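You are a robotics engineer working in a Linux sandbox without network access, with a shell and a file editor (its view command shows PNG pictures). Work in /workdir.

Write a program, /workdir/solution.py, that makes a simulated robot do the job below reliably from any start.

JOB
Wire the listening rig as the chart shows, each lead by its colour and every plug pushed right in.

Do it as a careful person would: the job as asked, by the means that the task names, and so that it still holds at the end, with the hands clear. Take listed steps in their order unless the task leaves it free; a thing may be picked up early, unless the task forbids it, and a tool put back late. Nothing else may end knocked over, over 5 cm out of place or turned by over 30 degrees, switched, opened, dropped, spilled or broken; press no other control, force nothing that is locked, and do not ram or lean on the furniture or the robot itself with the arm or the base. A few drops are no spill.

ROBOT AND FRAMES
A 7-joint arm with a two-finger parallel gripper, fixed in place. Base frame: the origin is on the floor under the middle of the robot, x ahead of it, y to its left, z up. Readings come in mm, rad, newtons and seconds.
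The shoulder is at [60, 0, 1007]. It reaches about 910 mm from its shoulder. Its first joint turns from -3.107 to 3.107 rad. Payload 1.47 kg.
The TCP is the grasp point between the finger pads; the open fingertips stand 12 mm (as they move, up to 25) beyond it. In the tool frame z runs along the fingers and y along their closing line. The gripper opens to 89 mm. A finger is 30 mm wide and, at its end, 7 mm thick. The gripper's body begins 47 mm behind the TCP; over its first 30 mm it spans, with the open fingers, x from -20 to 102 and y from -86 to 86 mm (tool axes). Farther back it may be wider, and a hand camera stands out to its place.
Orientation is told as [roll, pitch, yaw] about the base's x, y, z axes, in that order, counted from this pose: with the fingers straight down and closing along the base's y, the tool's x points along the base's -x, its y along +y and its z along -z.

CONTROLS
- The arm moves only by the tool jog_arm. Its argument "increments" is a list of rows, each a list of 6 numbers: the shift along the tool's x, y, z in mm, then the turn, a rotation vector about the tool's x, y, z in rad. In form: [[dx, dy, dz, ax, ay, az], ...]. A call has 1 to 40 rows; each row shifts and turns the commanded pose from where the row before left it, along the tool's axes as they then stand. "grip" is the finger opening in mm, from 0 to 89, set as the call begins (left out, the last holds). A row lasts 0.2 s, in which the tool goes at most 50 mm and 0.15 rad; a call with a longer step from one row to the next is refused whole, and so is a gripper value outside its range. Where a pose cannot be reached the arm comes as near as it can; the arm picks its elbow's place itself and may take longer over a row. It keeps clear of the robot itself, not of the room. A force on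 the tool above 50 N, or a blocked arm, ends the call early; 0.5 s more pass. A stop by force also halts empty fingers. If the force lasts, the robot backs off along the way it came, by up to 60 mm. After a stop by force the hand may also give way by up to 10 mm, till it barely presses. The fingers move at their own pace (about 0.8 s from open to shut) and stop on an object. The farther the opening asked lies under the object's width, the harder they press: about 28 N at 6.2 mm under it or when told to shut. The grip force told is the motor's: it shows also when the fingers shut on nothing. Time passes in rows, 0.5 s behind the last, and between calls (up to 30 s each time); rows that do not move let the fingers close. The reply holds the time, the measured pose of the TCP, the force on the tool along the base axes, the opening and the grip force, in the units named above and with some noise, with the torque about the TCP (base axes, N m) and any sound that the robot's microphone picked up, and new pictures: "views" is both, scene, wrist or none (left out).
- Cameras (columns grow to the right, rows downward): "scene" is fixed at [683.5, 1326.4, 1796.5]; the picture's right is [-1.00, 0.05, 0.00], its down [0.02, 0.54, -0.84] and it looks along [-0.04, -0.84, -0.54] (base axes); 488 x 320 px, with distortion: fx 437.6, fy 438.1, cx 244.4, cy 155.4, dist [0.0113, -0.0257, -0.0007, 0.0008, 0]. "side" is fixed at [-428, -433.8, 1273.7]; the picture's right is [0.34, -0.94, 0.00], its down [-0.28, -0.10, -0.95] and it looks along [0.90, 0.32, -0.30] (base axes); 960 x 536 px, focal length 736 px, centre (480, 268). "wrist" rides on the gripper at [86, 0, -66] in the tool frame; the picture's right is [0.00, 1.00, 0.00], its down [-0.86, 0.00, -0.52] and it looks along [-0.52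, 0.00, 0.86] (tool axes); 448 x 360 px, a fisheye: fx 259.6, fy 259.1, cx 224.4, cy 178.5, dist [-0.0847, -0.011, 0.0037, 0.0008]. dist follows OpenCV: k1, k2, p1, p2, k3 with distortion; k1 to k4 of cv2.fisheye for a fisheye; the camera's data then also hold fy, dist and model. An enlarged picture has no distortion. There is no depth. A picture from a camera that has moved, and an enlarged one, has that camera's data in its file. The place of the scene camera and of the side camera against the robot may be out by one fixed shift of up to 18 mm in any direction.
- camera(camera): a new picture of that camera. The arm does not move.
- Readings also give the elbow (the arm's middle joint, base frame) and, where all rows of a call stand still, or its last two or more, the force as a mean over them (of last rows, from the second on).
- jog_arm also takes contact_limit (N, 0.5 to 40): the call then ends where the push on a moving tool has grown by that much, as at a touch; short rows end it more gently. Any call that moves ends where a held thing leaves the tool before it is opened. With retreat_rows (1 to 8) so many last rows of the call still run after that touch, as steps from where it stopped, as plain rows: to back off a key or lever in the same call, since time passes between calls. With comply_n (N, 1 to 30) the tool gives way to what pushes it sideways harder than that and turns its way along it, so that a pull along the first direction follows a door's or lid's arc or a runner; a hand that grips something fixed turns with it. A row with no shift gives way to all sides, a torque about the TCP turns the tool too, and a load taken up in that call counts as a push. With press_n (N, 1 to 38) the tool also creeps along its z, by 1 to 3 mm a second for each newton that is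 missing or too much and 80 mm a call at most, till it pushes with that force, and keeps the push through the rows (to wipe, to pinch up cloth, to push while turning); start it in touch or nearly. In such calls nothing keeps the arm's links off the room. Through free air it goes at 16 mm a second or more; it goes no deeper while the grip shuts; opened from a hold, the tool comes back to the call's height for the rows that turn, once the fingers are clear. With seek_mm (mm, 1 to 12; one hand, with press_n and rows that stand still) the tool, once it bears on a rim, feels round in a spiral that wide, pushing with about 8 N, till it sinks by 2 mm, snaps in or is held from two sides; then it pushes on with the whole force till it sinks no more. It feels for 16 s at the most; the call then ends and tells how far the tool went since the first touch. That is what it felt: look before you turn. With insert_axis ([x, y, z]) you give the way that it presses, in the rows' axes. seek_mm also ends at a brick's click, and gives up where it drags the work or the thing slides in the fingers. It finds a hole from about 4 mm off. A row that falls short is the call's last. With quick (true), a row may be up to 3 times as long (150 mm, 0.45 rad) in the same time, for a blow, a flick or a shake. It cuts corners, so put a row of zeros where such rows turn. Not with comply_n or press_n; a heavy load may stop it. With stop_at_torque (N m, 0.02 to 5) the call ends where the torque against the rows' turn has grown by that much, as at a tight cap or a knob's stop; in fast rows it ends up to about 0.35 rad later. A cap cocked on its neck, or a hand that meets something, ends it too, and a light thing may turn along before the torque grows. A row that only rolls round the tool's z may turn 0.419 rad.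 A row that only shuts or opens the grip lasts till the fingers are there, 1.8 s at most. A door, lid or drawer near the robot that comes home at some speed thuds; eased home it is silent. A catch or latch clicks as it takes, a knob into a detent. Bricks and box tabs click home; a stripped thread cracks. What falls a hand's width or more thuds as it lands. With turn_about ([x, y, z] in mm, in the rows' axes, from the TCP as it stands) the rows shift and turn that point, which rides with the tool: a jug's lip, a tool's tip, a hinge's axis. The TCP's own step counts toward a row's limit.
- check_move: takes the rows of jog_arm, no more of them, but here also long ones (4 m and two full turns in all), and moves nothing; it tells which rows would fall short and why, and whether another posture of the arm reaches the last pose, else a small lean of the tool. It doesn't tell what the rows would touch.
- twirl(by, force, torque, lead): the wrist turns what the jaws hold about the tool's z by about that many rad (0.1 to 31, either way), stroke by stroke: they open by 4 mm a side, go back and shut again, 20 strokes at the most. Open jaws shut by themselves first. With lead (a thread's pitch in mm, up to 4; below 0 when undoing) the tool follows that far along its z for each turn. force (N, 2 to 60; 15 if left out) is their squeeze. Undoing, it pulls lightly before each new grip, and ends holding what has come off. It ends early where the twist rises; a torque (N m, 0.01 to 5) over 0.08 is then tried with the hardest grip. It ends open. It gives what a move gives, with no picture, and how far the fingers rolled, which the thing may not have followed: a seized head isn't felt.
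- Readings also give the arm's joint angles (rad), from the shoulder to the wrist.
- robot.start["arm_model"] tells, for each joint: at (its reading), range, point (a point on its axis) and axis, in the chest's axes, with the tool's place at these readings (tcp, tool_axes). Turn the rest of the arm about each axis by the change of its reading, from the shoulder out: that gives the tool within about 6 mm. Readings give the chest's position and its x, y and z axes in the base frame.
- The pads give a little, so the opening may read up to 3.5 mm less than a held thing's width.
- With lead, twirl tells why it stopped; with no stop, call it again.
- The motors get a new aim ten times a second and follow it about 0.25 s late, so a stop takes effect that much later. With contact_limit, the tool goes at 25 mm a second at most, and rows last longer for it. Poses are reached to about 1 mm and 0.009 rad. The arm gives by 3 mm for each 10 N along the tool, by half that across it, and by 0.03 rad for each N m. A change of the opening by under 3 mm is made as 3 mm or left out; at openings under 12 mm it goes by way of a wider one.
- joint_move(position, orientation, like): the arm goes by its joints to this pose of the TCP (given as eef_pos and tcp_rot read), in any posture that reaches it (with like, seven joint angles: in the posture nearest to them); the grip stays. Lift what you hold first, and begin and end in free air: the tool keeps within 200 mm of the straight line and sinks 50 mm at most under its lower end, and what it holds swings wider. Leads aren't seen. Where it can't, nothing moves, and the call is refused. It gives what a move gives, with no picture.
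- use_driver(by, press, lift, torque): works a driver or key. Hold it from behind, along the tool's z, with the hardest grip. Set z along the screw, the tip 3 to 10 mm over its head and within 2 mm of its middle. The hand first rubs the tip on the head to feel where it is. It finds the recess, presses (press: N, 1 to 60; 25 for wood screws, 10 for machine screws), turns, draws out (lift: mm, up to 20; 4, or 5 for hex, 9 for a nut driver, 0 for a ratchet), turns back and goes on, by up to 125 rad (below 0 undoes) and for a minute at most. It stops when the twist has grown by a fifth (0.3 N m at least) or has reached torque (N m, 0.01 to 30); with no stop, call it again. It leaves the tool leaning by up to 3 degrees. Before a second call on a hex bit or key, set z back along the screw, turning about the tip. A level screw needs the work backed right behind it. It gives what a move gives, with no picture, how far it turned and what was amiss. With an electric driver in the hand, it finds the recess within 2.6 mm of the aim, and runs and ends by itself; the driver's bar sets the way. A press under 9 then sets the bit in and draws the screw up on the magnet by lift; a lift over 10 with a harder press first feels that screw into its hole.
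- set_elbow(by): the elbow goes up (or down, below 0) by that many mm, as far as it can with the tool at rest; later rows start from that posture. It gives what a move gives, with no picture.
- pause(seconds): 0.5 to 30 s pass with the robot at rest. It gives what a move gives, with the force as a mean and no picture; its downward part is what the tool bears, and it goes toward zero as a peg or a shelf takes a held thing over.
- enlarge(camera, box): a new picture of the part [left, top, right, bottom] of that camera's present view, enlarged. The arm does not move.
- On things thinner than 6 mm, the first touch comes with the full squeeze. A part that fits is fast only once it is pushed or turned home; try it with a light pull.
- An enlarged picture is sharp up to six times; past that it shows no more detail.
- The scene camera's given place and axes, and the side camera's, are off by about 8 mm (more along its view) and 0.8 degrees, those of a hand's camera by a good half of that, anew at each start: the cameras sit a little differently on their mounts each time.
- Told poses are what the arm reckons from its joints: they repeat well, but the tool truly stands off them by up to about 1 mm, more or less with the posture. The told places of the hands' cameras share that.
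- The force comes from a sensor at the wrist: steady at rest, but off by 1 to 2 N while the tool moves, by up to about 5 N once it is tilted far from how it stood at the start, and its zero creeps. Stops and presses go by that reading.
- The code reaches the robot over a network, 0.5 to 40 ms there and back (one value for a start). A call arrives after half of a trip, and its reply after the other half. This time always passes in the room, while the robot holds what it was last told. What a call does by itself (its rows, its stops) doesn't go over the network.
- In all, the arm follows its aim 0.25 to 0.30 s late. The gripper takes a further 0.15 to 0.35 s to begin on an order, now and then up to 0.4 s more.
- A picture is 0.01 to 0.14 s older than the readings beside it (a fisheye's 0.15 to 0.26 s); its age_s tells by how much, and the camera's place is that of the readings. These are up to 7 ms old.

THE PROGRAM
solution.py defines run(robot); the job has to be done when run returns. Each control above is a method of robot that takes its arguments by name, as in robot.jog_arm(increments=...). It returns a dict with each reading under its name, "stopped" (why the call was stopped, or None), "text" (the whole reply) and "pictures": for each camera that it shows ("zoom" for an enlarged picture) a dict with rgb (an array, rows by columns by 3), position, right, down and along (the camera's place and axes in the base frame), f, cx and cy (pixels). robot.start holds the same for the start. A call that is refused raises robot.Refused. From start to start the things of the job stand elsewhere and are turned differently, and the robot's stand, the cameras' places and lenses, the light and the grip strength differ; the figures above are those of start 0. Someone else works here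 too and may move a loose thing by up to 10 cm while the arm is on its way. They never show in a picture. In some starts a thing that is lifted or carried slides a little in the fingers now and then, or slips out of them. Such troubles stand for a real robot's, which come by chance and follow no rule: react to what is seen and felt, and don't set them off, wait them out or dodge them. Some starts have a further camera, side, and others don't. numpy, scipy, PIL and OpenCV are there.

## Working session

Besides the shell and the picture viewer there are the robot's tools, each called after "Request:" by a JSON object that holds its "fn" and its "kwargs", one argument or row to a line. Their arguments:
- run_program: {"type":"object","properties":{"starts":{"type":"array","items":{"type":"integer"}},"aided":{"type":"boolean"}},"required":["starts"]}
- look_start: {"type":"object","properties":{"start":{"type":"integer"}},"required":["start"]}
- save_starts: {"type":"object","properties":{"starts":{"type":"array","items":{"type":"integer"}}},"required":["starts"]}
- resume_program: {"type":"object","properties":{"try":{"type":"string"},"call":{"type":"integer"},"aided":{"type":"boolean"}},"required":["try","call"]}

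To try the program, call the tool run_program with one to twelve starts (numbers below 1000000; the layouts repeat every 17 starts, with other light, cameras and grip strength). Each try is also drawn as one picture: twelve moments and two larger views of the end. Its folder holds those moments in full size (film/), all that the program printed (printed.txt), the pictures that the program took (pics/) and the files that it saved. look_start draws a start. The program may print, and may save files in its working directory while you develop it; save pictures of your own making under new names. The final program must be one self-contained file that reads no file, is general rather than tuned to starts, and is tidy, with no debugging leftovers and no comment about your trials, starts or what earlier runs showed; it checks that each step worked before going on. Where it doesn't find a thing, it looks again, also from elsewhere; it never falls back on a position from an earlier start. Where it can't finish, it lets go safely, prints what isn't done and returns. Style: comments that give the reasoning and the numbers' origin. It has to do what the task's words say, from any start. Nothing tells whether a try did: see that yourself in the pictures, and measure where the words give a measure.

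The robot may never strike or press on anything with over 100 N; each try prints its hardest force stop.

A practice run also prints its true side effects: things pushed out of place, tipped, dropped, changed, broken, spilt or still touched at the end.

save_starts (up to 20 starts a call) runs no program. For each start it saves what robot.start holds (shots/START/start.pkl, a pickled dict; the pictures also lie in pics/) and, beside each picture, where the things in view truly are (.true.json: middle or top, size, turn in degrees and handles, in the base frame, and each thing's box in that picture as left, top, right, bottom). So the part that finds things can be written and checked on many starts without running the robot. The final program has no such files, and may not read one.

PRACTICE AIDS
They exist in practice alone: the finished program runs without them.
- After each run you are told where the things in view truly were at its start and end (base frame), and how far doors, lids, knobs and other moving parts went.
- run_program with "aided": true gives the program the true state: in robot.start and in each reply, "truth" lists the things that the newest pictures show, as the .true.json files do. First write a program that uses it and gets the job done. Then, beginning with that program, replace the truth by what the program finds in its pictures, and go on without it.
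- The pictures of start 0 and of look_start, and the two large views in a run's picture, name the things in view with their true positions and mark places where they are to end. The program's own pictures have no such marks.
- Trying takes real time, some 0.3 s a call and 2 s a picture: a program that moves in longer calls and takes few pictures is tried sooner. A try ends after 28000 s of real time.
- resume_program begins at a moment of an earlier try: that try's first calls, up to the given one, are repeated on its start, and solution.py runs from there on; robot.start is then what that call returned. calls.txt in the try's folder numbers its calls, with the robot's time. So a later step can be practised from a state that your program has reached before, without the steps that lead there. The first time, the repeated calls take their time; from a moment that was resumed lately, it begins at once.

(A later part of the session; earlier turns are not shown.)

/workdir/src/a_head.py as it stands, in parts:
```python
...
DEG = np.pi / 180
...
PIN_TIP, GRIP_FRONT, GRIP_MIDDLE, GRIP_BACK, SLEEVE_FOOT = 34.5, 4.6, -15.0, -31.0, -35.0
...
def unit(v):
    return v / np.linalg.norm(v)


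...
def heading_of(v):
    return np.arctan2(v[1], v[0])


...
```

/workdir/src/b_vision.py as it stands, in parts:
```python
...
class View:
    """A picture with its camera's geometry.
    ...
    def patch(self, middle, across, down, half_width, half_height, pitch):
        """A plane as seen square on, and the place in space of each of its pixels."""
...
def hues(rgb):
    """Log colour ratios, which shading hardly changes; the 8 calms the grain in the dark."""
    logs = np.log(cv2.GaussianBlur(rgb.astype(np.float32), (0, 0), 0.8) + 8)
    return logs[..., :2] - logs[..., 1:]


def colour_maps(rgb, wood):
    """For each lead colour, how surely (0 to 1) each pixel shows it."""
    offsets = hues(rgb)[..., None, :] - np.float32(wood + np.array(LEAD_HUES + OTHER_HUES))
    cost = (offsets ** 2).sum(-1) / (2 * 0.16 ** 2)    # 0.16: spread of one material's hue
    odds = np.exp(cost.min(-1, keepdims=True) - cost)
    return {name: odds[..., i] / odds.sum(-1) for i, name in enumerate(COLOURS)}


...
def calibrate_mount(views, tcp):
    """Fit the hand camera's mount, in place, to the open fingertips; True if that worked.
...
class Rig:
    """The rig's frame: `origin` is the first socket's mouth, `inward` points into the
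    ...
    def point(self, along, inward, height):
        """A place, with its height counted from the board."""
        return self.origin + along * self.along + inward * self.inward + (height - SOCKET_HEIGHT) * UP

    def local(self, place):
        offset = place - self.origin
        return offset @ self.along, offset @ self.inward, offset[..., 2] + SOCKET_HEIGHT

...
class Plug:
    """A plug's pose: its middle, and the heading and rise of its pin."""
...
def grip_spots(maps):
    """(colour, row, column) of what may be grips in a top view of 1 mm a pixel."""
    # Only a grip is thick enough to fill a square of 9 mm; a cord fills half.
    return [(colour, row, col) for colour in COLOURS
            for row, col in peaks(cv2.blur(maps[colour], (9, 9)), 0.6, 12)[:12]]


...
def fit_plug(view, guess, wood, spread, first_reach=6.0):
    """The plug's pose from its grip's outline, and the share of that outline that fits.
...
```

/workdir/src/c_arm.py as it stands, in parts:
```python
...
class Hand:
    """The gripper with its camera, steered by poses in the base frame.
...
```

Request:
{"fn": "run_program", "kwargs": {
  "starts": [0,3,8],
  "aided": true
}}

```text
start 0: the program ran to its end; ended at 461 s after 293 calls; force stops 0; side effects: none; picture: runs/010_start0/film.png
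truly, at the start (base frame, mm): red lead middle [595.0, 62.0, 757.0]; red plug middle [688.0, 19.0, 761.0], turned -137.0 degrees; red plug middle [633.0, -33.0, 761.0], turned -137.0 degrees; blue lead middle [471.0, -32.0, 757.0]; blue plug middle [597.0, -67.0, 761.0], turned -137.0 degrees; blue plug middle [499.0, -160.0, 761.0], turned -137.0 degrees; yellow lead middle [682.0, 144.0, 757.0]; yellow plug middle [775.0, 101.0, 761.0], turned -137.0 degrees; yellow plug middle [720.0, 50.0, 761.0], turned -137.0 degrees
truly, at the end (base frame, mm): red lead middle [695.0, 61.0, 780.0]; red plug middle [782.0, 11.0, 788.0], turned -137.0 degrees; red plug middle [739.0, -28.0, 788.0], turned -136.0 degrees; blue lead middle [565.0, -14.0, 764.0]; blue plug middle [706.0, -60.0, 788.0], turned -137.0 degrees; blue plug middle [498.0, -157.0, 761.0], turned -180.0 degrees; yellow lead middle [590.0, -83.0, 774.0]; yellow plug middle [627.0, -135.0, 788.0], turned -137.0 degrees; yellow plug middle [673.0, -92.0, 788.0], turned -136.0 degrees; listening rig middle [639.0, -31.0, 817.0], turned -137.0 degrees; wiring chart middle [844.0, -282.0, 933.0], turned -134.0 degrees
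k: the plug's way is blocked
time: 388.8
eef_pos: [646.3, 5.3, 813.0]
tcp_rot: [0.004, -0.318, -0.825]
contact_force: [-1.2, 0.8, 0.3]
wrist_torque: [-0.07, -0.04, 0.02]
grip_width: 14.8
grip_force: 27.9
joint angles: [-0.204, 0.496, 0.291, 1.922, -0.667, 0.634, -1.754]
elbow: [243.1, -22.0, 1240.9]
joints allow a turn about th
Setback: the plug's way is blocked
time: 439.6
eef_pos: [665.6, -9.8, 810.8]
tcp_rot: [0.012, -0.32, -0.81]
contact_force: [-0.8, 1.0, 0.5]
wrist_torque: [-0.06, -0.12, 0.05]
grip_width: 14.8
grip_force: 27.6
joint angles: [-0.195, 0.541, 0.251, 1.857, -0.634, 0.62, -1.829]
elbow: [253.1, -25.0, 1231.9]
joints allow a turn about the 
Setback: the plug's way is blocked

start 3: the program ran to its end; ended at 441 s after 287 calls; force stops 0; side effects: none; picture: runs/010_start3/film.png
truly, at the start (base frame, mm): red lead middle [498.0, 229.0, 757.0]; red plug middle [592.0, 189.0, 761.0], turned -134.0 degrees; red plug middle [540.0, 135.0, 761.0], turned -134.0 degrees; blue lead middle [378.0, 129.0, 757.0]; blue plug middle [505.0, 100.0, 761.0], turned -134.0 degrees; blue plug middle [411.0, 3.0, 761.0], turned -134.0 degrees; yellow lead middle [581.0, 315.0, 757.0]; yellow plug middle [676.0, 276.0, 761.0], turned -134.0 degrees; yellow plug middle [623.0, 222.0, 761.0], turned -134.0 degrees; listening rig middle [545.0, 137.0, 817.0], turned -134.0 degrees; wiring chart middle [755.0, -94.0, 933.0], turned -137.0 degrees
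truly, at the end (base frame, mm): red lead middle [598.0, 231.0, 780.0]; red plug middle [686.0, 186.0, 788.0], turned -134.0 degrees; red plug middle [646.0, 144.0, 788.0], turned -134.0 degrees; blue lead middle [470.0, 151.0, 764.0]; blue plug middle [614.0, 111.0, 788.0], turned -134.0 degrees; blue plug middle [408.0, 6.0, 761.0], turned -178.0 degrees; yellow lead middle [498.0, 84.0, 774.0]; yellow plug middle [538.0, 33.0, 788.0], turned -134.0 degrees; yellow plug middle [582.0, 78.0, 788.0], turned -134.0 degrees; listening rig middle [545.0, 137.0, 817.0], turned -134.0 degrees; wiring chart middle [755.0, -94.0, 933.0], turned -137.0 degrees
 315.9
eef_pos: [545.0, 174.2, 811.7]
tcp_rot: [-0.003, -0.314, -0.768]
contact_force: [-0.9, 0.9, 1.0]
wrist_torque: [-0.06, 0.05, -0.03]
grip_width: 14.8
grip_force: 28.0
joint angles: [0.134, 0.342, 0.3, 2.135, -0.661, 0.668, -1.435]
elbow: [202.0, 35.0, 1266.1]
joints allow a turn about the
Setback: the plug's way is blocked
time: 365.5
eef_pos: [567.0, 156.3, 814.8]
tcp_rot: [0.011, -0.323, -0.765]
contact_force: [-0.7, 0.0, 2.4]
wrist_torque: [-0.02, 0.02, -0.02]
grip_width: 14.8
grip_force: 27.8
joint angles: [0.122, 0.361, 0.26, 2.101, -0.658, 0.644, -1.494]
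elbow: [208.1, 31.9, 1262.8]
joints allow a turn about the
Setback: the plug's way is blocked
Setback: the plug did not go home

start 8: the program ran to its end; ended at 460 s after 290 calls; force stops 0; side effects: none; picture: runs/010_start8/film.png
truly, at the start (base frame, mm): red lead middle [493.0, -350.0, 757.0]; red plug middle [530.0, -445.0, 761.0], turned -180.0 degrees; red plug middle [455.0, -445.0, 761.0], turned -180.0 degrees; blue lead middle [337.0, -334.0, 757.0]; blue plug middle [405.0, -446.0, 761.0], turned -180.0 degrees; blue plug middle [270.0, -446.0, 761.0], turned -180.0 degrees; yellow lead middle [612.0, -350.0, 757.0]; yellow plug middle [650.0, -445.0, 761.0], turned -180.0 degrees; yellow plug middle [575.0, -445.0, 761.0], turned -180.0 degrees; listening rig middle [460.0, -448.0, 817.0], turned -180.0 degrees
truly, at the end (base frame, mm): red lead middle [565.0, -420.0, 780.0]; red plug middle [594.0, -515.0, 788.0], turned -180.0 degrees; red plug middle [536.0, -515.0, 788.0], turned -180.0 degrees; blue lead middle [419.0, -386.0, 764.0]; blue plug middle [490.0, -515.0, 788.0], turned -180.0 degrees; blue plug middle [280.0, -451.0, 761.0], turned 143.0 degrees; yellow lead middle [432.0, -438.0, 802.0]; yellow plug middle [381.0, -503.0, 787.0], turned 180.0 degrees; yellow plug middle [444.0, -515.0, 788.0], turned -180.0 degrees; listening rig middle [460.0, -448.0, 817.0], turned -180.0 degrees; wiring chart middle [443.0, -754.0, 933.0], turned 180.0 degrees
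k: the plug's way is blocked
time: 398.4
eef_pos: [465.3, -421.3, 838.0]
tcp_rot: [-0.007, -0.318, -1.651]
contact_force: [-3.3, -1.2, -0.4]
wrist_torque: [0.05, -0.04, 0.03]
grip_width: 14.8
grip_force: 28.0
joint angles: [-1.101, 0.463, 0.4, 1.906, -0.675, 0.719, -1.749]
elbow: [157.1, -146.0, 1248.0]
joints allow a turn abou
Setback: the plug's way is blocked
time: 441.1
eef_pos: [468.6, -425.0, 835.1]
tcp_rot: [-0.014, -0.318, -1.632]
contact_force: [-3.7, -1.0, -0.5]
wrist_torque: [-0.01, 0.08, 0.01]
grip_width: 14.8
grip_force: 27.9
joint angles: [-1.049, 0.475, 0.34, 1.887, -0.646, 0.71, -1.787]
elbow: [163.9, -144.9, 1244.9]
joints allow a turn abou
Setback: the plug's way is blocked
```

```bash
cd /workdir && for s in 0 8; do grep -v '^time\|^eef\|^tcp\|^contact\|^wrist\|^grip\|^joint\|^elbow' runs/010_start$s/out.txt | sed 's/np.float64//g' | cut -c1-260; done
```

```text
 survey [824.7  40.7 783.9] -47.2 7 in {} ['y[ -7.6 -72.3  7.4]2.2,0.0', 'y[ 66.7 -71.6  7.4]2.2,0.0', 'r[113.4 -72.6  7.4]2.2,0.0', 'r[189.7 -72.5  7.4]-2.8,0.0', 'b[238. -73.4  7.4]2.2,0.0', 'b[373. -73.2  7.4]-2.8,0.0']
mount True [ 0.4 -2.6 -3.6] {'red': (1, 2), 'blue': (3, 6), 'yellow': (4, 5)}
 survey [821.1  39.3 787.4] -46.9 12 in {} ['y[ 66.9 -72.5  7.4]1.9,0.0', 'y[ -7.4 -72.9  7.4]1.9,0.0', 'r[112.9 -73.  7.4]1.9,0.0', 'r[189.2 -73.3  7.4]-3.1,0.0', 'b[372.5 -73.5  7.4]-3.1,0.0', 'b[237.4 -73.1  7.4]1.9,0.0']
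yellow 4
 pick y[ 69.1 -75.4  6.9]0.1,-0.5 1.0
  touch 0.2 [-0.8 -0.1  0.4]
  held [-3.2  0.1  2.9] 0.1 -0.6 0.8 14.8
  nut 1 [0.4 0.3 1.2] shift [ 1.1 43.6 -0.2]
  push -3:0 -3:5 2:3 4:1 7:2 8:4 10:3 13:3 14:5 15:7 16:9 19:9 21:9 24:9 25:9! 26:11 drift [0.2 1.6] 26.1
 survey [821.   39.2 786.6] -46.9 11 in {4: 0.0} ['r[112.2 -72.3  7.4]1.9,0.0', 'y[ 43.8 -107.5  7.4]61.9,0.0', 'b[373.2 -73.  7.4]-3.1,0.0', 'r[187.2 -72.7  7.4]1.9,0.0', 'b[237.5 -73.1  7.4]1.9,0.0']
yellow 5
 pick y[ 44.2 -108.7  6.1]59.1,-0.3 0.9
  touch 0.4 [-0.5  0.1  0.2]
  held [-1.6 -0.1 -0.4] -0.8 0.1 0.6 15.2
  nut 1 [0.6 0.4 1.3] shift [ 0.8 41.6  1.5]
  push -4:-0 -1:-0 1:-0 4:0 7:1 10:0 11:1 13:4 14:4 17:4 19:5 20:8 21:11 22:14 24:14 26:14 27:14 29:14 30:14 31:15! 32:16 drift [ 0.3 -0.1] 31.9
 survey [821.8  38.8 787.5] -47.0 10 in {5: -1.1} ['r[112.8 -73.1  7.4]2.0,0.0', 'r[187.8 -71.9  7.4]2.0,0.0', 'b[373.1 -72.4  7.4]-3.0,0.0', 'b[237.3 -71.5  7.4]2.0,0.0']
Setback: no loose yellow plug is to be seen
 survey [821.6  39.  787.4] -47.0 11 in {5: 0.1, 4: 0.2} ['r[112.9 -73.1  7.4]2.0,0.0', 'r[189.2 -73.3  7.4]-3.0,0.0', 'b[373.9 -73.4  7.4]-3.0,0.0', 'b[238.1 -73.7  7.4]2.0,0.0', 'y[276.4 -61.9  7.4]-168.0,0.0']
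red 1
 pick r[113.8 -74.6  8. ]0.2,-0.5 1.0
  touch -0.2 [-0.6  0.   0. ]
  held [-3.  -0.2  2.1] -0.0 -0.3 0.7 14.8
  nut 1 [0.3 0.1 0.3] shift [ 1.5 42.9 -0.9]
  push -3:-0 -2:2 2:-0 5:0 6:0 7:3 8:5 12:3 14:3 15:6 16:8 16:10 18:10 21:10 23:10 25:10! 27:10 drift [0.7 0.9] 26.6
 survey [820.9  39.7 787. ] -46.8 8 in {1: 0.1, 5: 0.1} ['r[181.1 -80.1  7.4]-43.2,0.0', 'b[373.2 -73.1  7.4]-3.2,0.0', 'b[237.4 -71.8  7.4]1.8,0.0', 'y[276.5 -62.1  7.4]-168.2,0.0']
red 2
 pick r[182.6 -82.6  7.5]-44.1,0.5 0.8
  touch 0.4 [-0.3 -0.2  0.2]
  held [-3.5  0.   2. ] 0.6 -0.6 0.7 15.2
  nut 1 [0.8 0.3 0.9] shift [ 2.3 43.6 -0.1]
  push -3:0 -1:1 2:-0 4:0 6:1 7:4 10:4 12:4 14:5 14:7 15:10 16:12 17:13 20:14 21:14 23:15 25:16! 26:16 drift [-0.2  1.2] 25.5
 survey [821.7  39.4 787.6] -47.1 7 in {1: -1.2, 5: -0.8} ['b[373.8 -73.1  7.4]-2.9,0.0', 'b[238. -72.2  7.4]2.1,0.0']
Setback: no loose red plug is to be seen
 survey [821.4  39.3 787.5] -47.0 8 in {1: -0.3, 2: 0.8, 5: 0.1} ['b[373.8 -73.2  7.4]-3.0,0.0', 'b[238.1 -72.3  7.4]2.0,0.0']
blue 3
 pick b[239.2 -75.  8.6]0.1,-0.6 1.0
  touch -0.2 [-0.4  0.1  0.1]
  held [ 2.8  0.1 -0.3] -0.4 1.2 0.8 14.8
  nut 1 [0.9 0.1 0.3] shift [ 1.5 36.8 -0.5]
  push -3:0 -1:0 1:0 4:-0 7:0 9:0 12:1 13:4 14:5 17:4 19:5 20:7 21:10 21:12 23:14 25:14 25:15 26:16 28:15 29:16 31:16! 32:16 drift [ 0.4 -0.2] 32.2
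 survey [821.6  39.4 787.4] -47.0 5 in {1: 0.7, 5: 0.3, 4: 0.2} ['b[373.1 -74.8  7.4]-38.0,0.0', 'y[277.2 -62.6  7.4]-168.0,0.0']
blue 3
 pick b[372.4 -76.3  8.1]-37.5,-0.1 1.0
  touch -0.2 [-0.4  0.1  0.1]
  held [ 2.4 -0.1 -0.7] 0.0 1.3 0.7 14.8
  nut 0 [0. 0. 0.] shift [ 1.5 38.1 -1.7]
Setback: the plug's way is blocked
 survey [822.4  38.3 787.7] -47.2 4 in {1: -0.6, 5: -0.2} ['b[373.2 -75.6  7.4]-42.8,0.0', 'y[277.7 -61.5  7.4]-167.8,0.0']
blue 3
 pick b[371. -77.4  8. ]-39.8,-0.5 1.0
  touch -0.3 [-0.5  0.1 -0.2]
  held [0.9 0.2 0.9] 0.0 1.9 0.7 14.8
  nut 0 [0. 0. 0.] shift [ 0.9 38.2 -7.4]
Setback: the plug's way is blocked
 survey [821.7  38.9 787.2] -46.9 4 in {1: 0.9, 5: 0.6} ['b[372. -77.9  7.4]-43.1,0.0', 'y[277.9 -63.3  7.4]-168.1,0.0']
blue 3
 pick b[370.6 -79.3  8.4]-41.3,-0.6 1.0
  touch 0.2 [-0.6  0.1 -0.1]
  held [ 0.1 -0.1  2.1] 0.0 2.7 0.7 14.8
  nut 0 [0. 0. 0.] shift [ 0.2 40.1 -7.9]
Setback: the plug's way is blocked
 survey [822.1  38.9 787.8] -47.2 5 in {1: -0.8, 5: -0.3, 4: -0.0} ['b[373.3 -77.  7.4]-42.8,0.0']
 survey [ 643.6 -522.   784. ] -89.6 7 in {} ['y[ 67.3 -73.2  7.4]-0.4,0.0', 'r[188.3 -73.1  7.4]-0.4,0.0', 'r[114.3 -72.6  7.4]-0.4,0.0', 'y[ -7.7 -73.6  7.4]-0.4,0.0', 'b[238.3 -73.5  7.4]-0.4,0.0', 'b[371.3 -74.4  7.4]-0.4,0.0']
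mount True [ 3.4  2.2 -3.9] {'red': (1, 2), 'blue': (3, 6), 'yellow': (4, 5)}
 survey [ 645.7 -519.8  787.3] -89.7 12 in {} ['r[188.2 -73.1  7.4]-0.3,0.0', 'y[ 67.2 -73.5  7.4]-0.3,0.0', 'r[114.2 -73.7  7.4]-0.3,0.0', 'y[ -7.8 -73.1  7.4]-0.3,0.0', 'b[239.2 -75.3  7.4]-0.3,0.0', 'b[372.2 -74.  7.4]-0.3,0.0']
yellow 4
 pick y[ 68.7 -76.4  7.3]0.1,-0.1 1.0
  touch 0.2 [0.1 0.  0.4]
  held [-2.5  0.5  2.4] 0.1 -0.6 0.8 14.8
  nut 1 [0.8 0.2 0.6] shift [ 1.2 42.6 -1.7]
  push -4:-0 -1:0 2:0 4:0 6:2 6:4 9:4 12:4 13:6 14:10 15:12 16:12 19:12 22:12 23:13 25:13! 25:17 drift [-0.3  0.8] 25.3
 survey [ 646.3 -519.5  789. ] -90.0 11 in {4: -1.2} ['r[188. -72.  7.4]-0.0,0.0', 'r[114. -72.  7.4]-0.0,0.0', 'y[ 45. -106.5  7.4]60.0,0.0', 'b[239. -72.  7.4]-0.0,0.0', 'b[373. -72.  7.4]-0.0,0.0']
yellow 5
 pick y[ 48. -107.1  4.8]59.2,-1.5 1.0
  touch -1.5 [ 0.  -0.1  0.7]
  held [-2.6  0.4  2.2] 0.3 -2.3 0.8 14.8
  nut 1 [ 1.3 -0.2 -0.6] shift [ 1.6 42.5 -0.5]
  push -4:0 -1:0 2:0 5:0 6:-0 9:1 10:5 11:7 13:7 16:7 16:11 16:15 18:15 18:19 19:22 drift [-1.  -0.9] 18.6
Setback: the plug's way is blocked
 survey [ 647.6 -519.   790.6] 269.6 11 in {5: 10.1, 4: -0.8} ['r[188.8 -70.9  7.4]0.4,0.0', 'r[114.8 -71.4  7.4]0.4,0.0', 'b[371.7 -69.7  7.4]0.4,0.0', 'b[238.8 -71.6  7.4]0.4,0.0', 'y[277.4 -72.1  7.4]-169.6,0.0']
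yellow 5
 pick y[277.4 -72.1  7.4]-169.6,0.0 0.0
Setback: the plug is no longer where it was
 survey [ 646.4 -520.4  788.1] 270.0 11 in {5: 14.6, 4: 3.1} ['r[189. -72.  7.4]0.0,0.0', 'r[114. -72.  7.4]0.0,0.0', 'b[373. -72.9  7.4]0.0,0.0', 'b[239. -73.  7.4]0.0,0.0', 'y[277.6 -73.7  7.4]-170.0,0.0']
yellow 4
 pick y[277.6 -73.7  7.4]-170.0,0.0 0.0
Setback: the plug is no longer where it was
 survey [ 645.8 -521.6  787.8] 269.9 10 in {5: 12.6, 4: 1.3} ['r[188.9 -72.  7.4]0.1,0.0', 'r[113.9 -72.2  7.4]0.1,0.0', 'b[372.9 -72.5  7.4]0.1,0.0', 'b[238.9 -72.8  7.4]0.1,0.0']
red 1
 pick r[115.5 -75.4  7.2]0.6,-0.4 1.0
  touch -0.3 [-0.6 -0.1  0.9]
  held [1.  0.7 0.9] 0.2 0.5 0.9 14.8
  nut 1 [ 0.9 -0.  -0. ] shift [ 1.9 38.8 -1.1]
  push -4:0 -1:-0 2:1 3:1 6:0 8:2 10:4 12:4 15:4 16:6 17:9 18:10 21:10 22:10 25:10 27:10! 27:12 drift [0.1 1.9] 27.4
 survey [ 646.8 -519.2  790. ] 269.9 8 in {1: -2.7, 5: 9.6, 4: -1.8} ['r[183.5 -79.4  7.4]-44.9,0.0', 'b[372.9 -71.5  7.4]0.1,0.0', 'b[238.9 -71.9  7.4]0.1,0.0', 'y[278.5 -73.5  7.4]-169.9,0.0']
red 2
 pick r[182.9 -81.5  5.1]-43.0,-0.6 1.0
  touch -2.4 [-0.3 -0.1  0.5]
  held [-0.   0.4  1.6] 0.8 -0.4 0.9 15.2
  nut 1 [ 2.  -0.5 -1.5] shift [ 3.5 40.  -2.6]
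  push -4:0 -1:0 0:0 4:0 6:0 8:1 10:3 12:3 14:3 16:4 18:6 19:9 21:9 22:9 25:9 27:9 28:9! 29:11 drift [0.3 0.7] 28.5
 survey [ 646.9 -519.3  788.9] -90.1 8 in {1: 1.3, 2: 1.1, 5: 12.8, 4: 1.8} ['b[373. -71.8  7.4]0.1,0.0', 'b[239. -71.9  7.4]0.1,0.0']
blue 3
 pick b[241.7 -74.3  7.3]0.5,-0.4 1.0
  touch -1.1 [-0.3 -0.2  1.1]
  held [ 4.1  0.4 -0.8] 0.4 1.1 0.8 14.8
  nut 1 [ 1.7 -0.1 -0.3] shift [ 2.5 36.4 -0.7]
  push -4:0 -1:-0 1:0 4:0 6:1 9:0 11:0 14:1 15:4 18:3 20:3 21:5 23:7 24:9 26:9 27:9 27:11 29:11 29:12 31:11 33:11! 34:12 drift [ 1.  -1.1] 33.7
 survey [ 646.4 -520.5  788.4] 269.9 7 in {1: 0.9, 2: 0.7, 5: 14.3, 4: 0.7} ['b[373.6 -75.1  7.4]-39.9,0.0']
blue 3
 pick b[373.2 -75.5  6.8]-37.0,0.1 1.0
  touch -0.7 [-0.5 -0.4  0.9]
  held [ 4.9  0.3 -1.6] 0.5 1.8 0.9 14.8
  nut 0 [0. 0. 0.] shift [ 0.8 35.7 -0.6]
Setback: the plug's way is blocked
 survey [ 646.3 -521.2  788.1] 269.9 6 in {1: 0.5, 2: 0.3, 5: 13.8, 4: 1.1} ['b[371.6 -76.1  7.4]-39.9,0.0']
blue 3
 pick b[372.2 -77.2  7. ]-39.6,-0.7 1.0
  touch -0.5 [-0.7 -0.2  1. ]
Setback: the plug's way is blocked
 survey [ 646.1 -520.7  787.9] -90.1 4 in {1: 0.4, 2: 0.4} ['b[370.6 -70.3  7.4]-39.9,0.0']
blue 3
 pick b[370.8 -71.2  7.2]-38.5,-0.4 1.0
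  touch -0.0 [-0.7  0.   0.4]
Setback: the plug's way is blocked
 survey [ 648.4 -517.7  790.7] 270.0 7 in {1: -2.8, 2: -2.6, 5: 10.2, 4: -2.7} ['b[361.6 -68.4  7.4]-40.0,0.0']
```

```bash
cd /workdir && cat > dev/lib.py <<'E'
import sys,pickle,time,glob
exec(''.join(open(f'/workdir/src/{f}.py').read() for f in ('a_head','b_vision','c_arm','d_job')))
np.set_printoptions(precision=2,suppress=True,linewidth=220)
def load(run):
    """list of dict(i,name,args,reply,place,axes,view,truth)"""
    L=pickle.load(open(f'/workdir/runs/{run}/log.pkl','rb')); mount=np.zeros(6); out=[]; opens=[]
    for i,(name,k,r) in enumerate(L):
        if 'eef_pos' in r: place=np.array(r['eef_pos']); axes=Rotation.from_euler('xyz',r['tcp_rot']).as_matrix()@Hand.DOWN; op=r['grip_width']
        p=r.get('pictures') or {}; p=p.get('wrist') or p.get('zoom')
        v=View(p,axes,mount) if p else None
        if v and v.fisheye is not None and op>85 and len(opens)<4: opens.append(v)
        out.append(dict(i=i,name=name,args=k,reply=r,place=place,axes=axes,view=v,opening=op,truth=r.get('truth')))
    calibrate_mount(opens,out[0]['place'])
    return out
def true_rig(E):
    t=[x for e in E[:12] if e['truth'] for x in [[y for y in e['truth'] if 'plug' in y['name']]] if len(x)==6][0]
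    P=np.array([x['centre'] for x in t]); us=np.array([113,188,238,373,-7,68.]); ctr=P.mean(0)
    u=((us-us.mean())@(P-ctr)); u[2]=0; u=unit(u); n=np.array([-u[1],u[0],0]); o=ctr-us.mean()*u+74.5*n; o[2]=787.8
    return Rig(o,heading_of(n))
def mont(ims,cols,h=None,out='/workdir/v/a.png',flip=False):
    ims=[np.ascontiguousarray(i[::-1,::-1] if flip else i) for i in ims]
    if h: ims=[cv2.resize(i,(round(i.shape[1]*h/i.shape[0]),h),interpolation=cv2.INTER_AREA if h<i.shape[0] else cv2.INTER_CUBIC) for i in ims]
    H=max(i.shape[0] for i in ims); W=max(i.shape[1] for i in ims)
    ims=[cv2.copyMakeBorder(i,0,H-i.shape[0],0,W-i.shape[1],0) for i in ims]
    while len(ims)%cols: ims.append(ims[0]*0)
    cv2.imwrite(out,np.vstack([np.hstack(ims[i:i+cols]) for i in range(0,len(ims),cols)])[...,::-1])
def kinds(E):
    S=[(e,E[e['i']+1],E[e['i']+2]) for e in E[:-2] if e['name']=='camera' and E[e['i']+2]['name']=='enlarge']
    H=[e for e in E if e['name']=='enlarge' and e['opening']<20]
    P=[e for e in E if e['name']=='enlarge' and 20<e['opening']<40]
    return S,H,P
E
cat > dev/t7.py <<'E'
exec(open('dev/lib.py').read())
E=load('010_start0'); S,H,P=kinds(E)
s=S[10]
mont([s[0]['view'].rgb,s[2]['view'].rgb[::1],s[1]['view'].rgb]+[H[k]['view'].rgb for k in (0,1,4)],3,flip=True)
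E
python3 dev/t7.py
```

```text
(no output)
```

View /workdir/v/a.png

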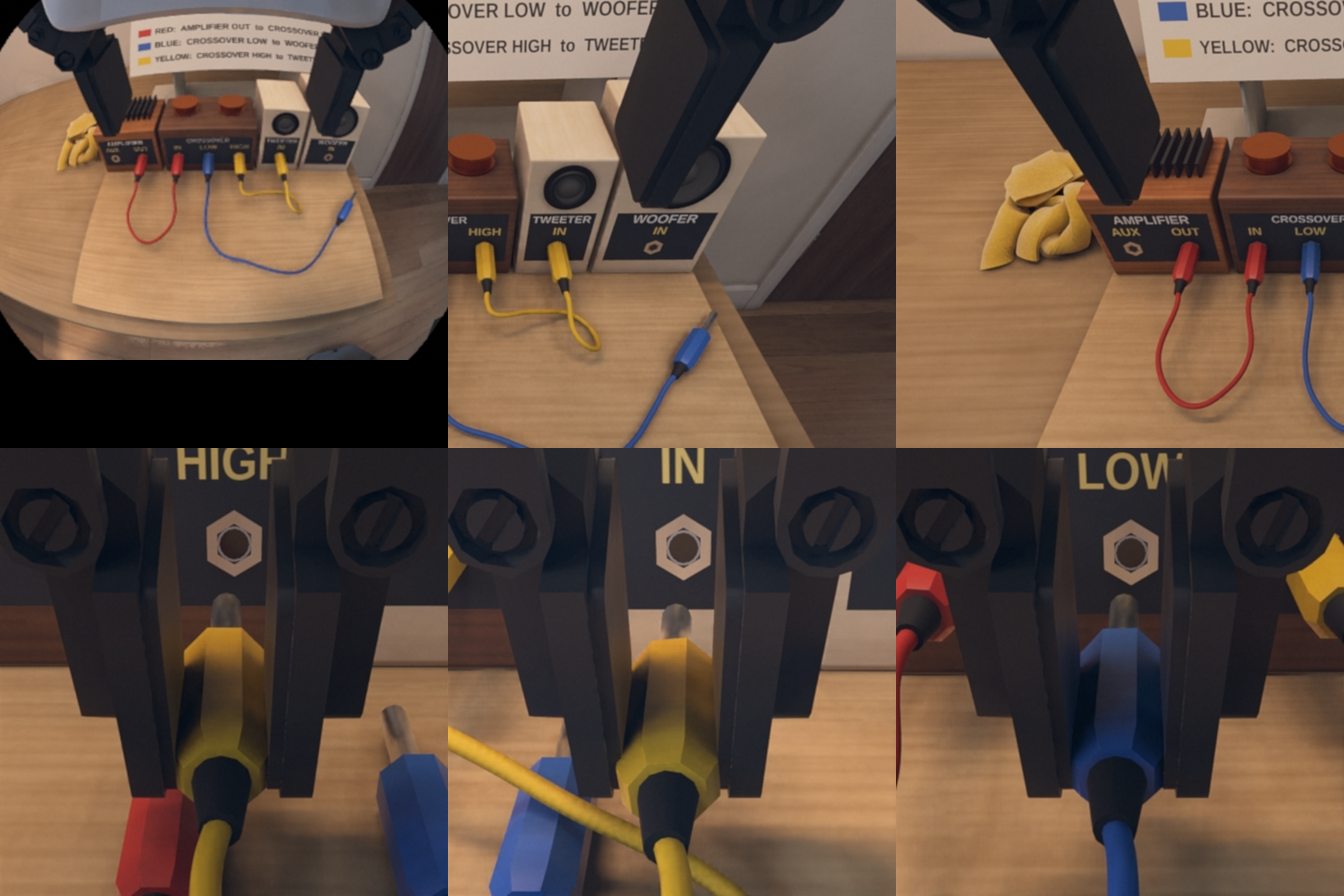

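```bash
cd /workdir && cat > dev/t7.py <<'E'
exec(open('dev/lib.py').read())
for run in ('010_start0','010_start8'):
    E=load(run); S,H,P=kinds(E); rig=true_rig(E)
    b,_=S[1][0]['view'].patch(rig.point(175,-130,0),rig.along,rig.inward,170,110,2.0); wood=np.median(hues(b),axis=(0,1)); print(wood)
    for s in S[8:11]:
        for e,u in zip(s[1:],(40,310)):
            view=e['view']; middle=rig.point(u,0,34)
            rgb, places = view.patch(middle, rig.along, rig.inward, 150, 130, 1.0); o=[]
            for colour,row,col in grip_spots(colour_maps(rgb,wood)):
                guess = Plug(colour, places[row, col] - GRIP_MIDDLE * rig.inward, rig.heading)
                plug, share = fit_plug(view, guess, wood, [8, 4, 0.3, 8 * DEG, 0.5 * DEG], 12.0)
                o.append(f"{colour[0]}{np.round(rig.local(guess.middle)[:2])}>{np.round(rig.local(plug.middle)[:2],1)} {share:.2f}")
            print(e['i'],' '.join(o))
    ims=[]
    for e,u in zip(S[10][1:],(40,310)):
        rgb, places = e['view'].patch(rig.point(u,0,34), rig.along, -rig.inward, 150, 130, 0.6); m=colour_maps(rgb,wood)
        ims+=[rgb,np.uint8(255*np.dstack([m['red'],m['yellow'],m['blue']]))]
mont(ims,4)
E
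python3 dev/t7.py
```

```text
[0.26 0.31]
223 r[54. 12.]>[51.8 -3.4] 0.72 r[110.  14.]>[110.1  -4.6] 0.58 r[111. 145.]>[122.1 133.2] 0.31 r[182. 145.]>[179.6 142.4] 0.12 b[156.  15.]>[155.1   2.1] 0.49 y[-82.  62.]>[-73.3  55.5] 0.29 y[-110.    4.]>[-112.4   10.3] 0.33 y[-66.  65.]>[-67.   81.4] 0.34 y[-61.  24.]>[-47.1  29.3] 0.33 y[-101.  145.]>[-105.3  133.2] 0.30
224 r[207. 140.]>[209.3 127.4] 0.22 b[353. -83.]>[353.9 -96.3] 0.47 b[396. 145.]>[404.1 136.1] 0.15 y[263.  -9.]>[264.2  -4.3] 0.72 y[201.  -2.]>[201.6  -3.9] 0.63 y[265. -60.]>[266.9 -67.2] 0.23 y[275. -87.]>[269.7 -86.8] 0.35 y[206. -56.]>[204.5 -59. ] 0.20
246 r[54. 13.]>[51.4 -1.1] 0.64 r[111.  14.]>[110.   -2.5] 0.58 r[ 96. 145.]>[ 92.  127.9] 0.31 r[182. 145.]>[179.2 130.3] 0.31 b[157.  16.]>[155.2   3.9] 0.37 y[-83.  65.]>[-74.3  59.4] 0.39 y[-67.  67.]>[-71.5  90.3] 0.30 y[-110.    7.]>[-113.6   11.8] 0.28 y[-62.  26.]>[-48.7  32.7] 0.41 y[-98. 145.]>[-102.1  135. ] 0.29
247 r[207. 138.]>[207.3 125.4] 0.23 b[350. -86.]>[353.3 -96.8] 0.33 b[399. 145.]>[409.5 140.7] 0.19 y[264.  -7.]>[264.6  -3.8] 0.60 y[201.  -5.]>[201.9  -3.3] 0.55 y[266. -60.]>[267.6 -66.6] 0.20 y[206. -55.]>[206.7 -56.6] 0.29 y[276. -87.]>[269.9 -85.5] 0.40
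269 r[55. 11.]>[52.1 -2.9] 0.71 r[112.  12.]>[110.4  -4.1] 0.52 r[122. 145.]>[123.5 135.3] 0.40 r[ 96. 145.]>[ 91.8 138.7] 0.12 r[182. 145.]>[180.1 141.1] 0.27 b[158.  14.]>[156.2   2.4] 0.40 y[-82.  63.]>[-73.3  59.8] 0.36 y[-110.    5.]>[-114.5   10.3] 0.23 y[-67.  67.]>[-71.   89.4] 0.24 y[-62.  25.]>[-47.6  30.7] 0.35 y[-99. 145.]>[-102.1  133.1] 0.33
270 r[208. 142.]>[208.5 125.7] 0.26 r[190. 145.]>[182.3 128.3] 0.22 b[352. -84.]>[352.7 -97.7] 0.56 b[398. 145.]>[405.  135.1] 0.23 y[264.  -7.]>[264.4  -3.9] 0.69 y[201.  -7.]>[201.7  -3.5] 0.53 y[265. -60.]>[267.7 -65.4] 0.17 y[206. -55.]>[203.3 -58.1] 0.34 y[275. -87.]>[269.7 -85.1] 0.37
[0.21 0.32]
226 r[48. 13.]>[46.4 -3.4] 0.73 r[106.  14.]>[104.9  -3.4] 0.67 r[117. 145.]>[118.4 135. ] 0.36 r[178. 145.]>[176.2 130.8] 0.26 b[148.  12.]>[150.2   2.5] 0.47 y[-87.  52.]>[-94.1  54.1] 0.34 y[-104.   45.]>[-98.2  33.5] 0.15 y[-87. 145.]>[-99.1 154.4] 0.29 y[-83.   8.]>[-73.2  11.7] 0.24 y[-110.  129.]>[-111.   114.9] 0.27
227 r[190. 145.]>[176.1 132.9] 0.41 b[344. -89.]>[349.3 -97.4] 0.36 y[259. -15.]>[259.9 -17.8] 0.55 y[198.  -7.]>[196.9  -4. ] 0.71 y[198. -44.]>[196.8 -28.7] 0.49
249 r[48. 14.]>[46.4 -2.9] 0.67 r[104.  16.]>[105.1  -2.9] 0.73 r[102. 138.]>[108.6 126.1] 0.22 r[179. 145.]>[176.4 132.6] 0.34 b[149.  14.]>[151.6   3.7] 0.52 y[-87.  53.]>[-95.4  55.9] 0.38 y[-83.   9.]>[-73.5  13.3] 0.28 y[-86. 145.]>[-95.2 152.9] 0.30 y[-110.  132.]>[-115.7  117. ] 0.29
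250 r[203. 140.]>[208.2 129.3] 0.36 b[345. -86.]>[348.2 -97.2] 0.35 y[259. -12.]>[259.6 -17.3] 0.72 y[196.   5.]>[196.9  -4.1] 0.66 y[247. -73.]>[240.2 -74.4] 0.33 y[233.  -3.]>[225.3   7. ] 0.29 y[199. -50.]>[201.8 -57.4] 0.24
269 r[48. 14.]>[46.8 -3.4] 0.71 r[107.  13.]>[105.4  -3.7] 0.76 r[102. 137.]>[107.1 126.5] 0.17 r[176. 145.]>[173.2 131.8] 0.31 b[150.  14.]>[151.5   2.8] 0.43 y[-86.  52.]>[-94.1  54.4] 0.35 y[-82.   8.]>[-73.  13.] 0.27 y[-87. 145.]>[-89.4 127.3] 0.28 y[-110.  131.]>[-115.8  116.4] 0.27
270 r[202. 141.]>[206.6 129.1] 0.29 b[342. -84.]>[347.3 -92. ] 0.37 y[259. -15.]>[260.1 -17.7] 0.56 y[196.   6.]>[196.9  -3.9] 0.60 y[196. -41.]>[196.8 -17.6] 0.34
```

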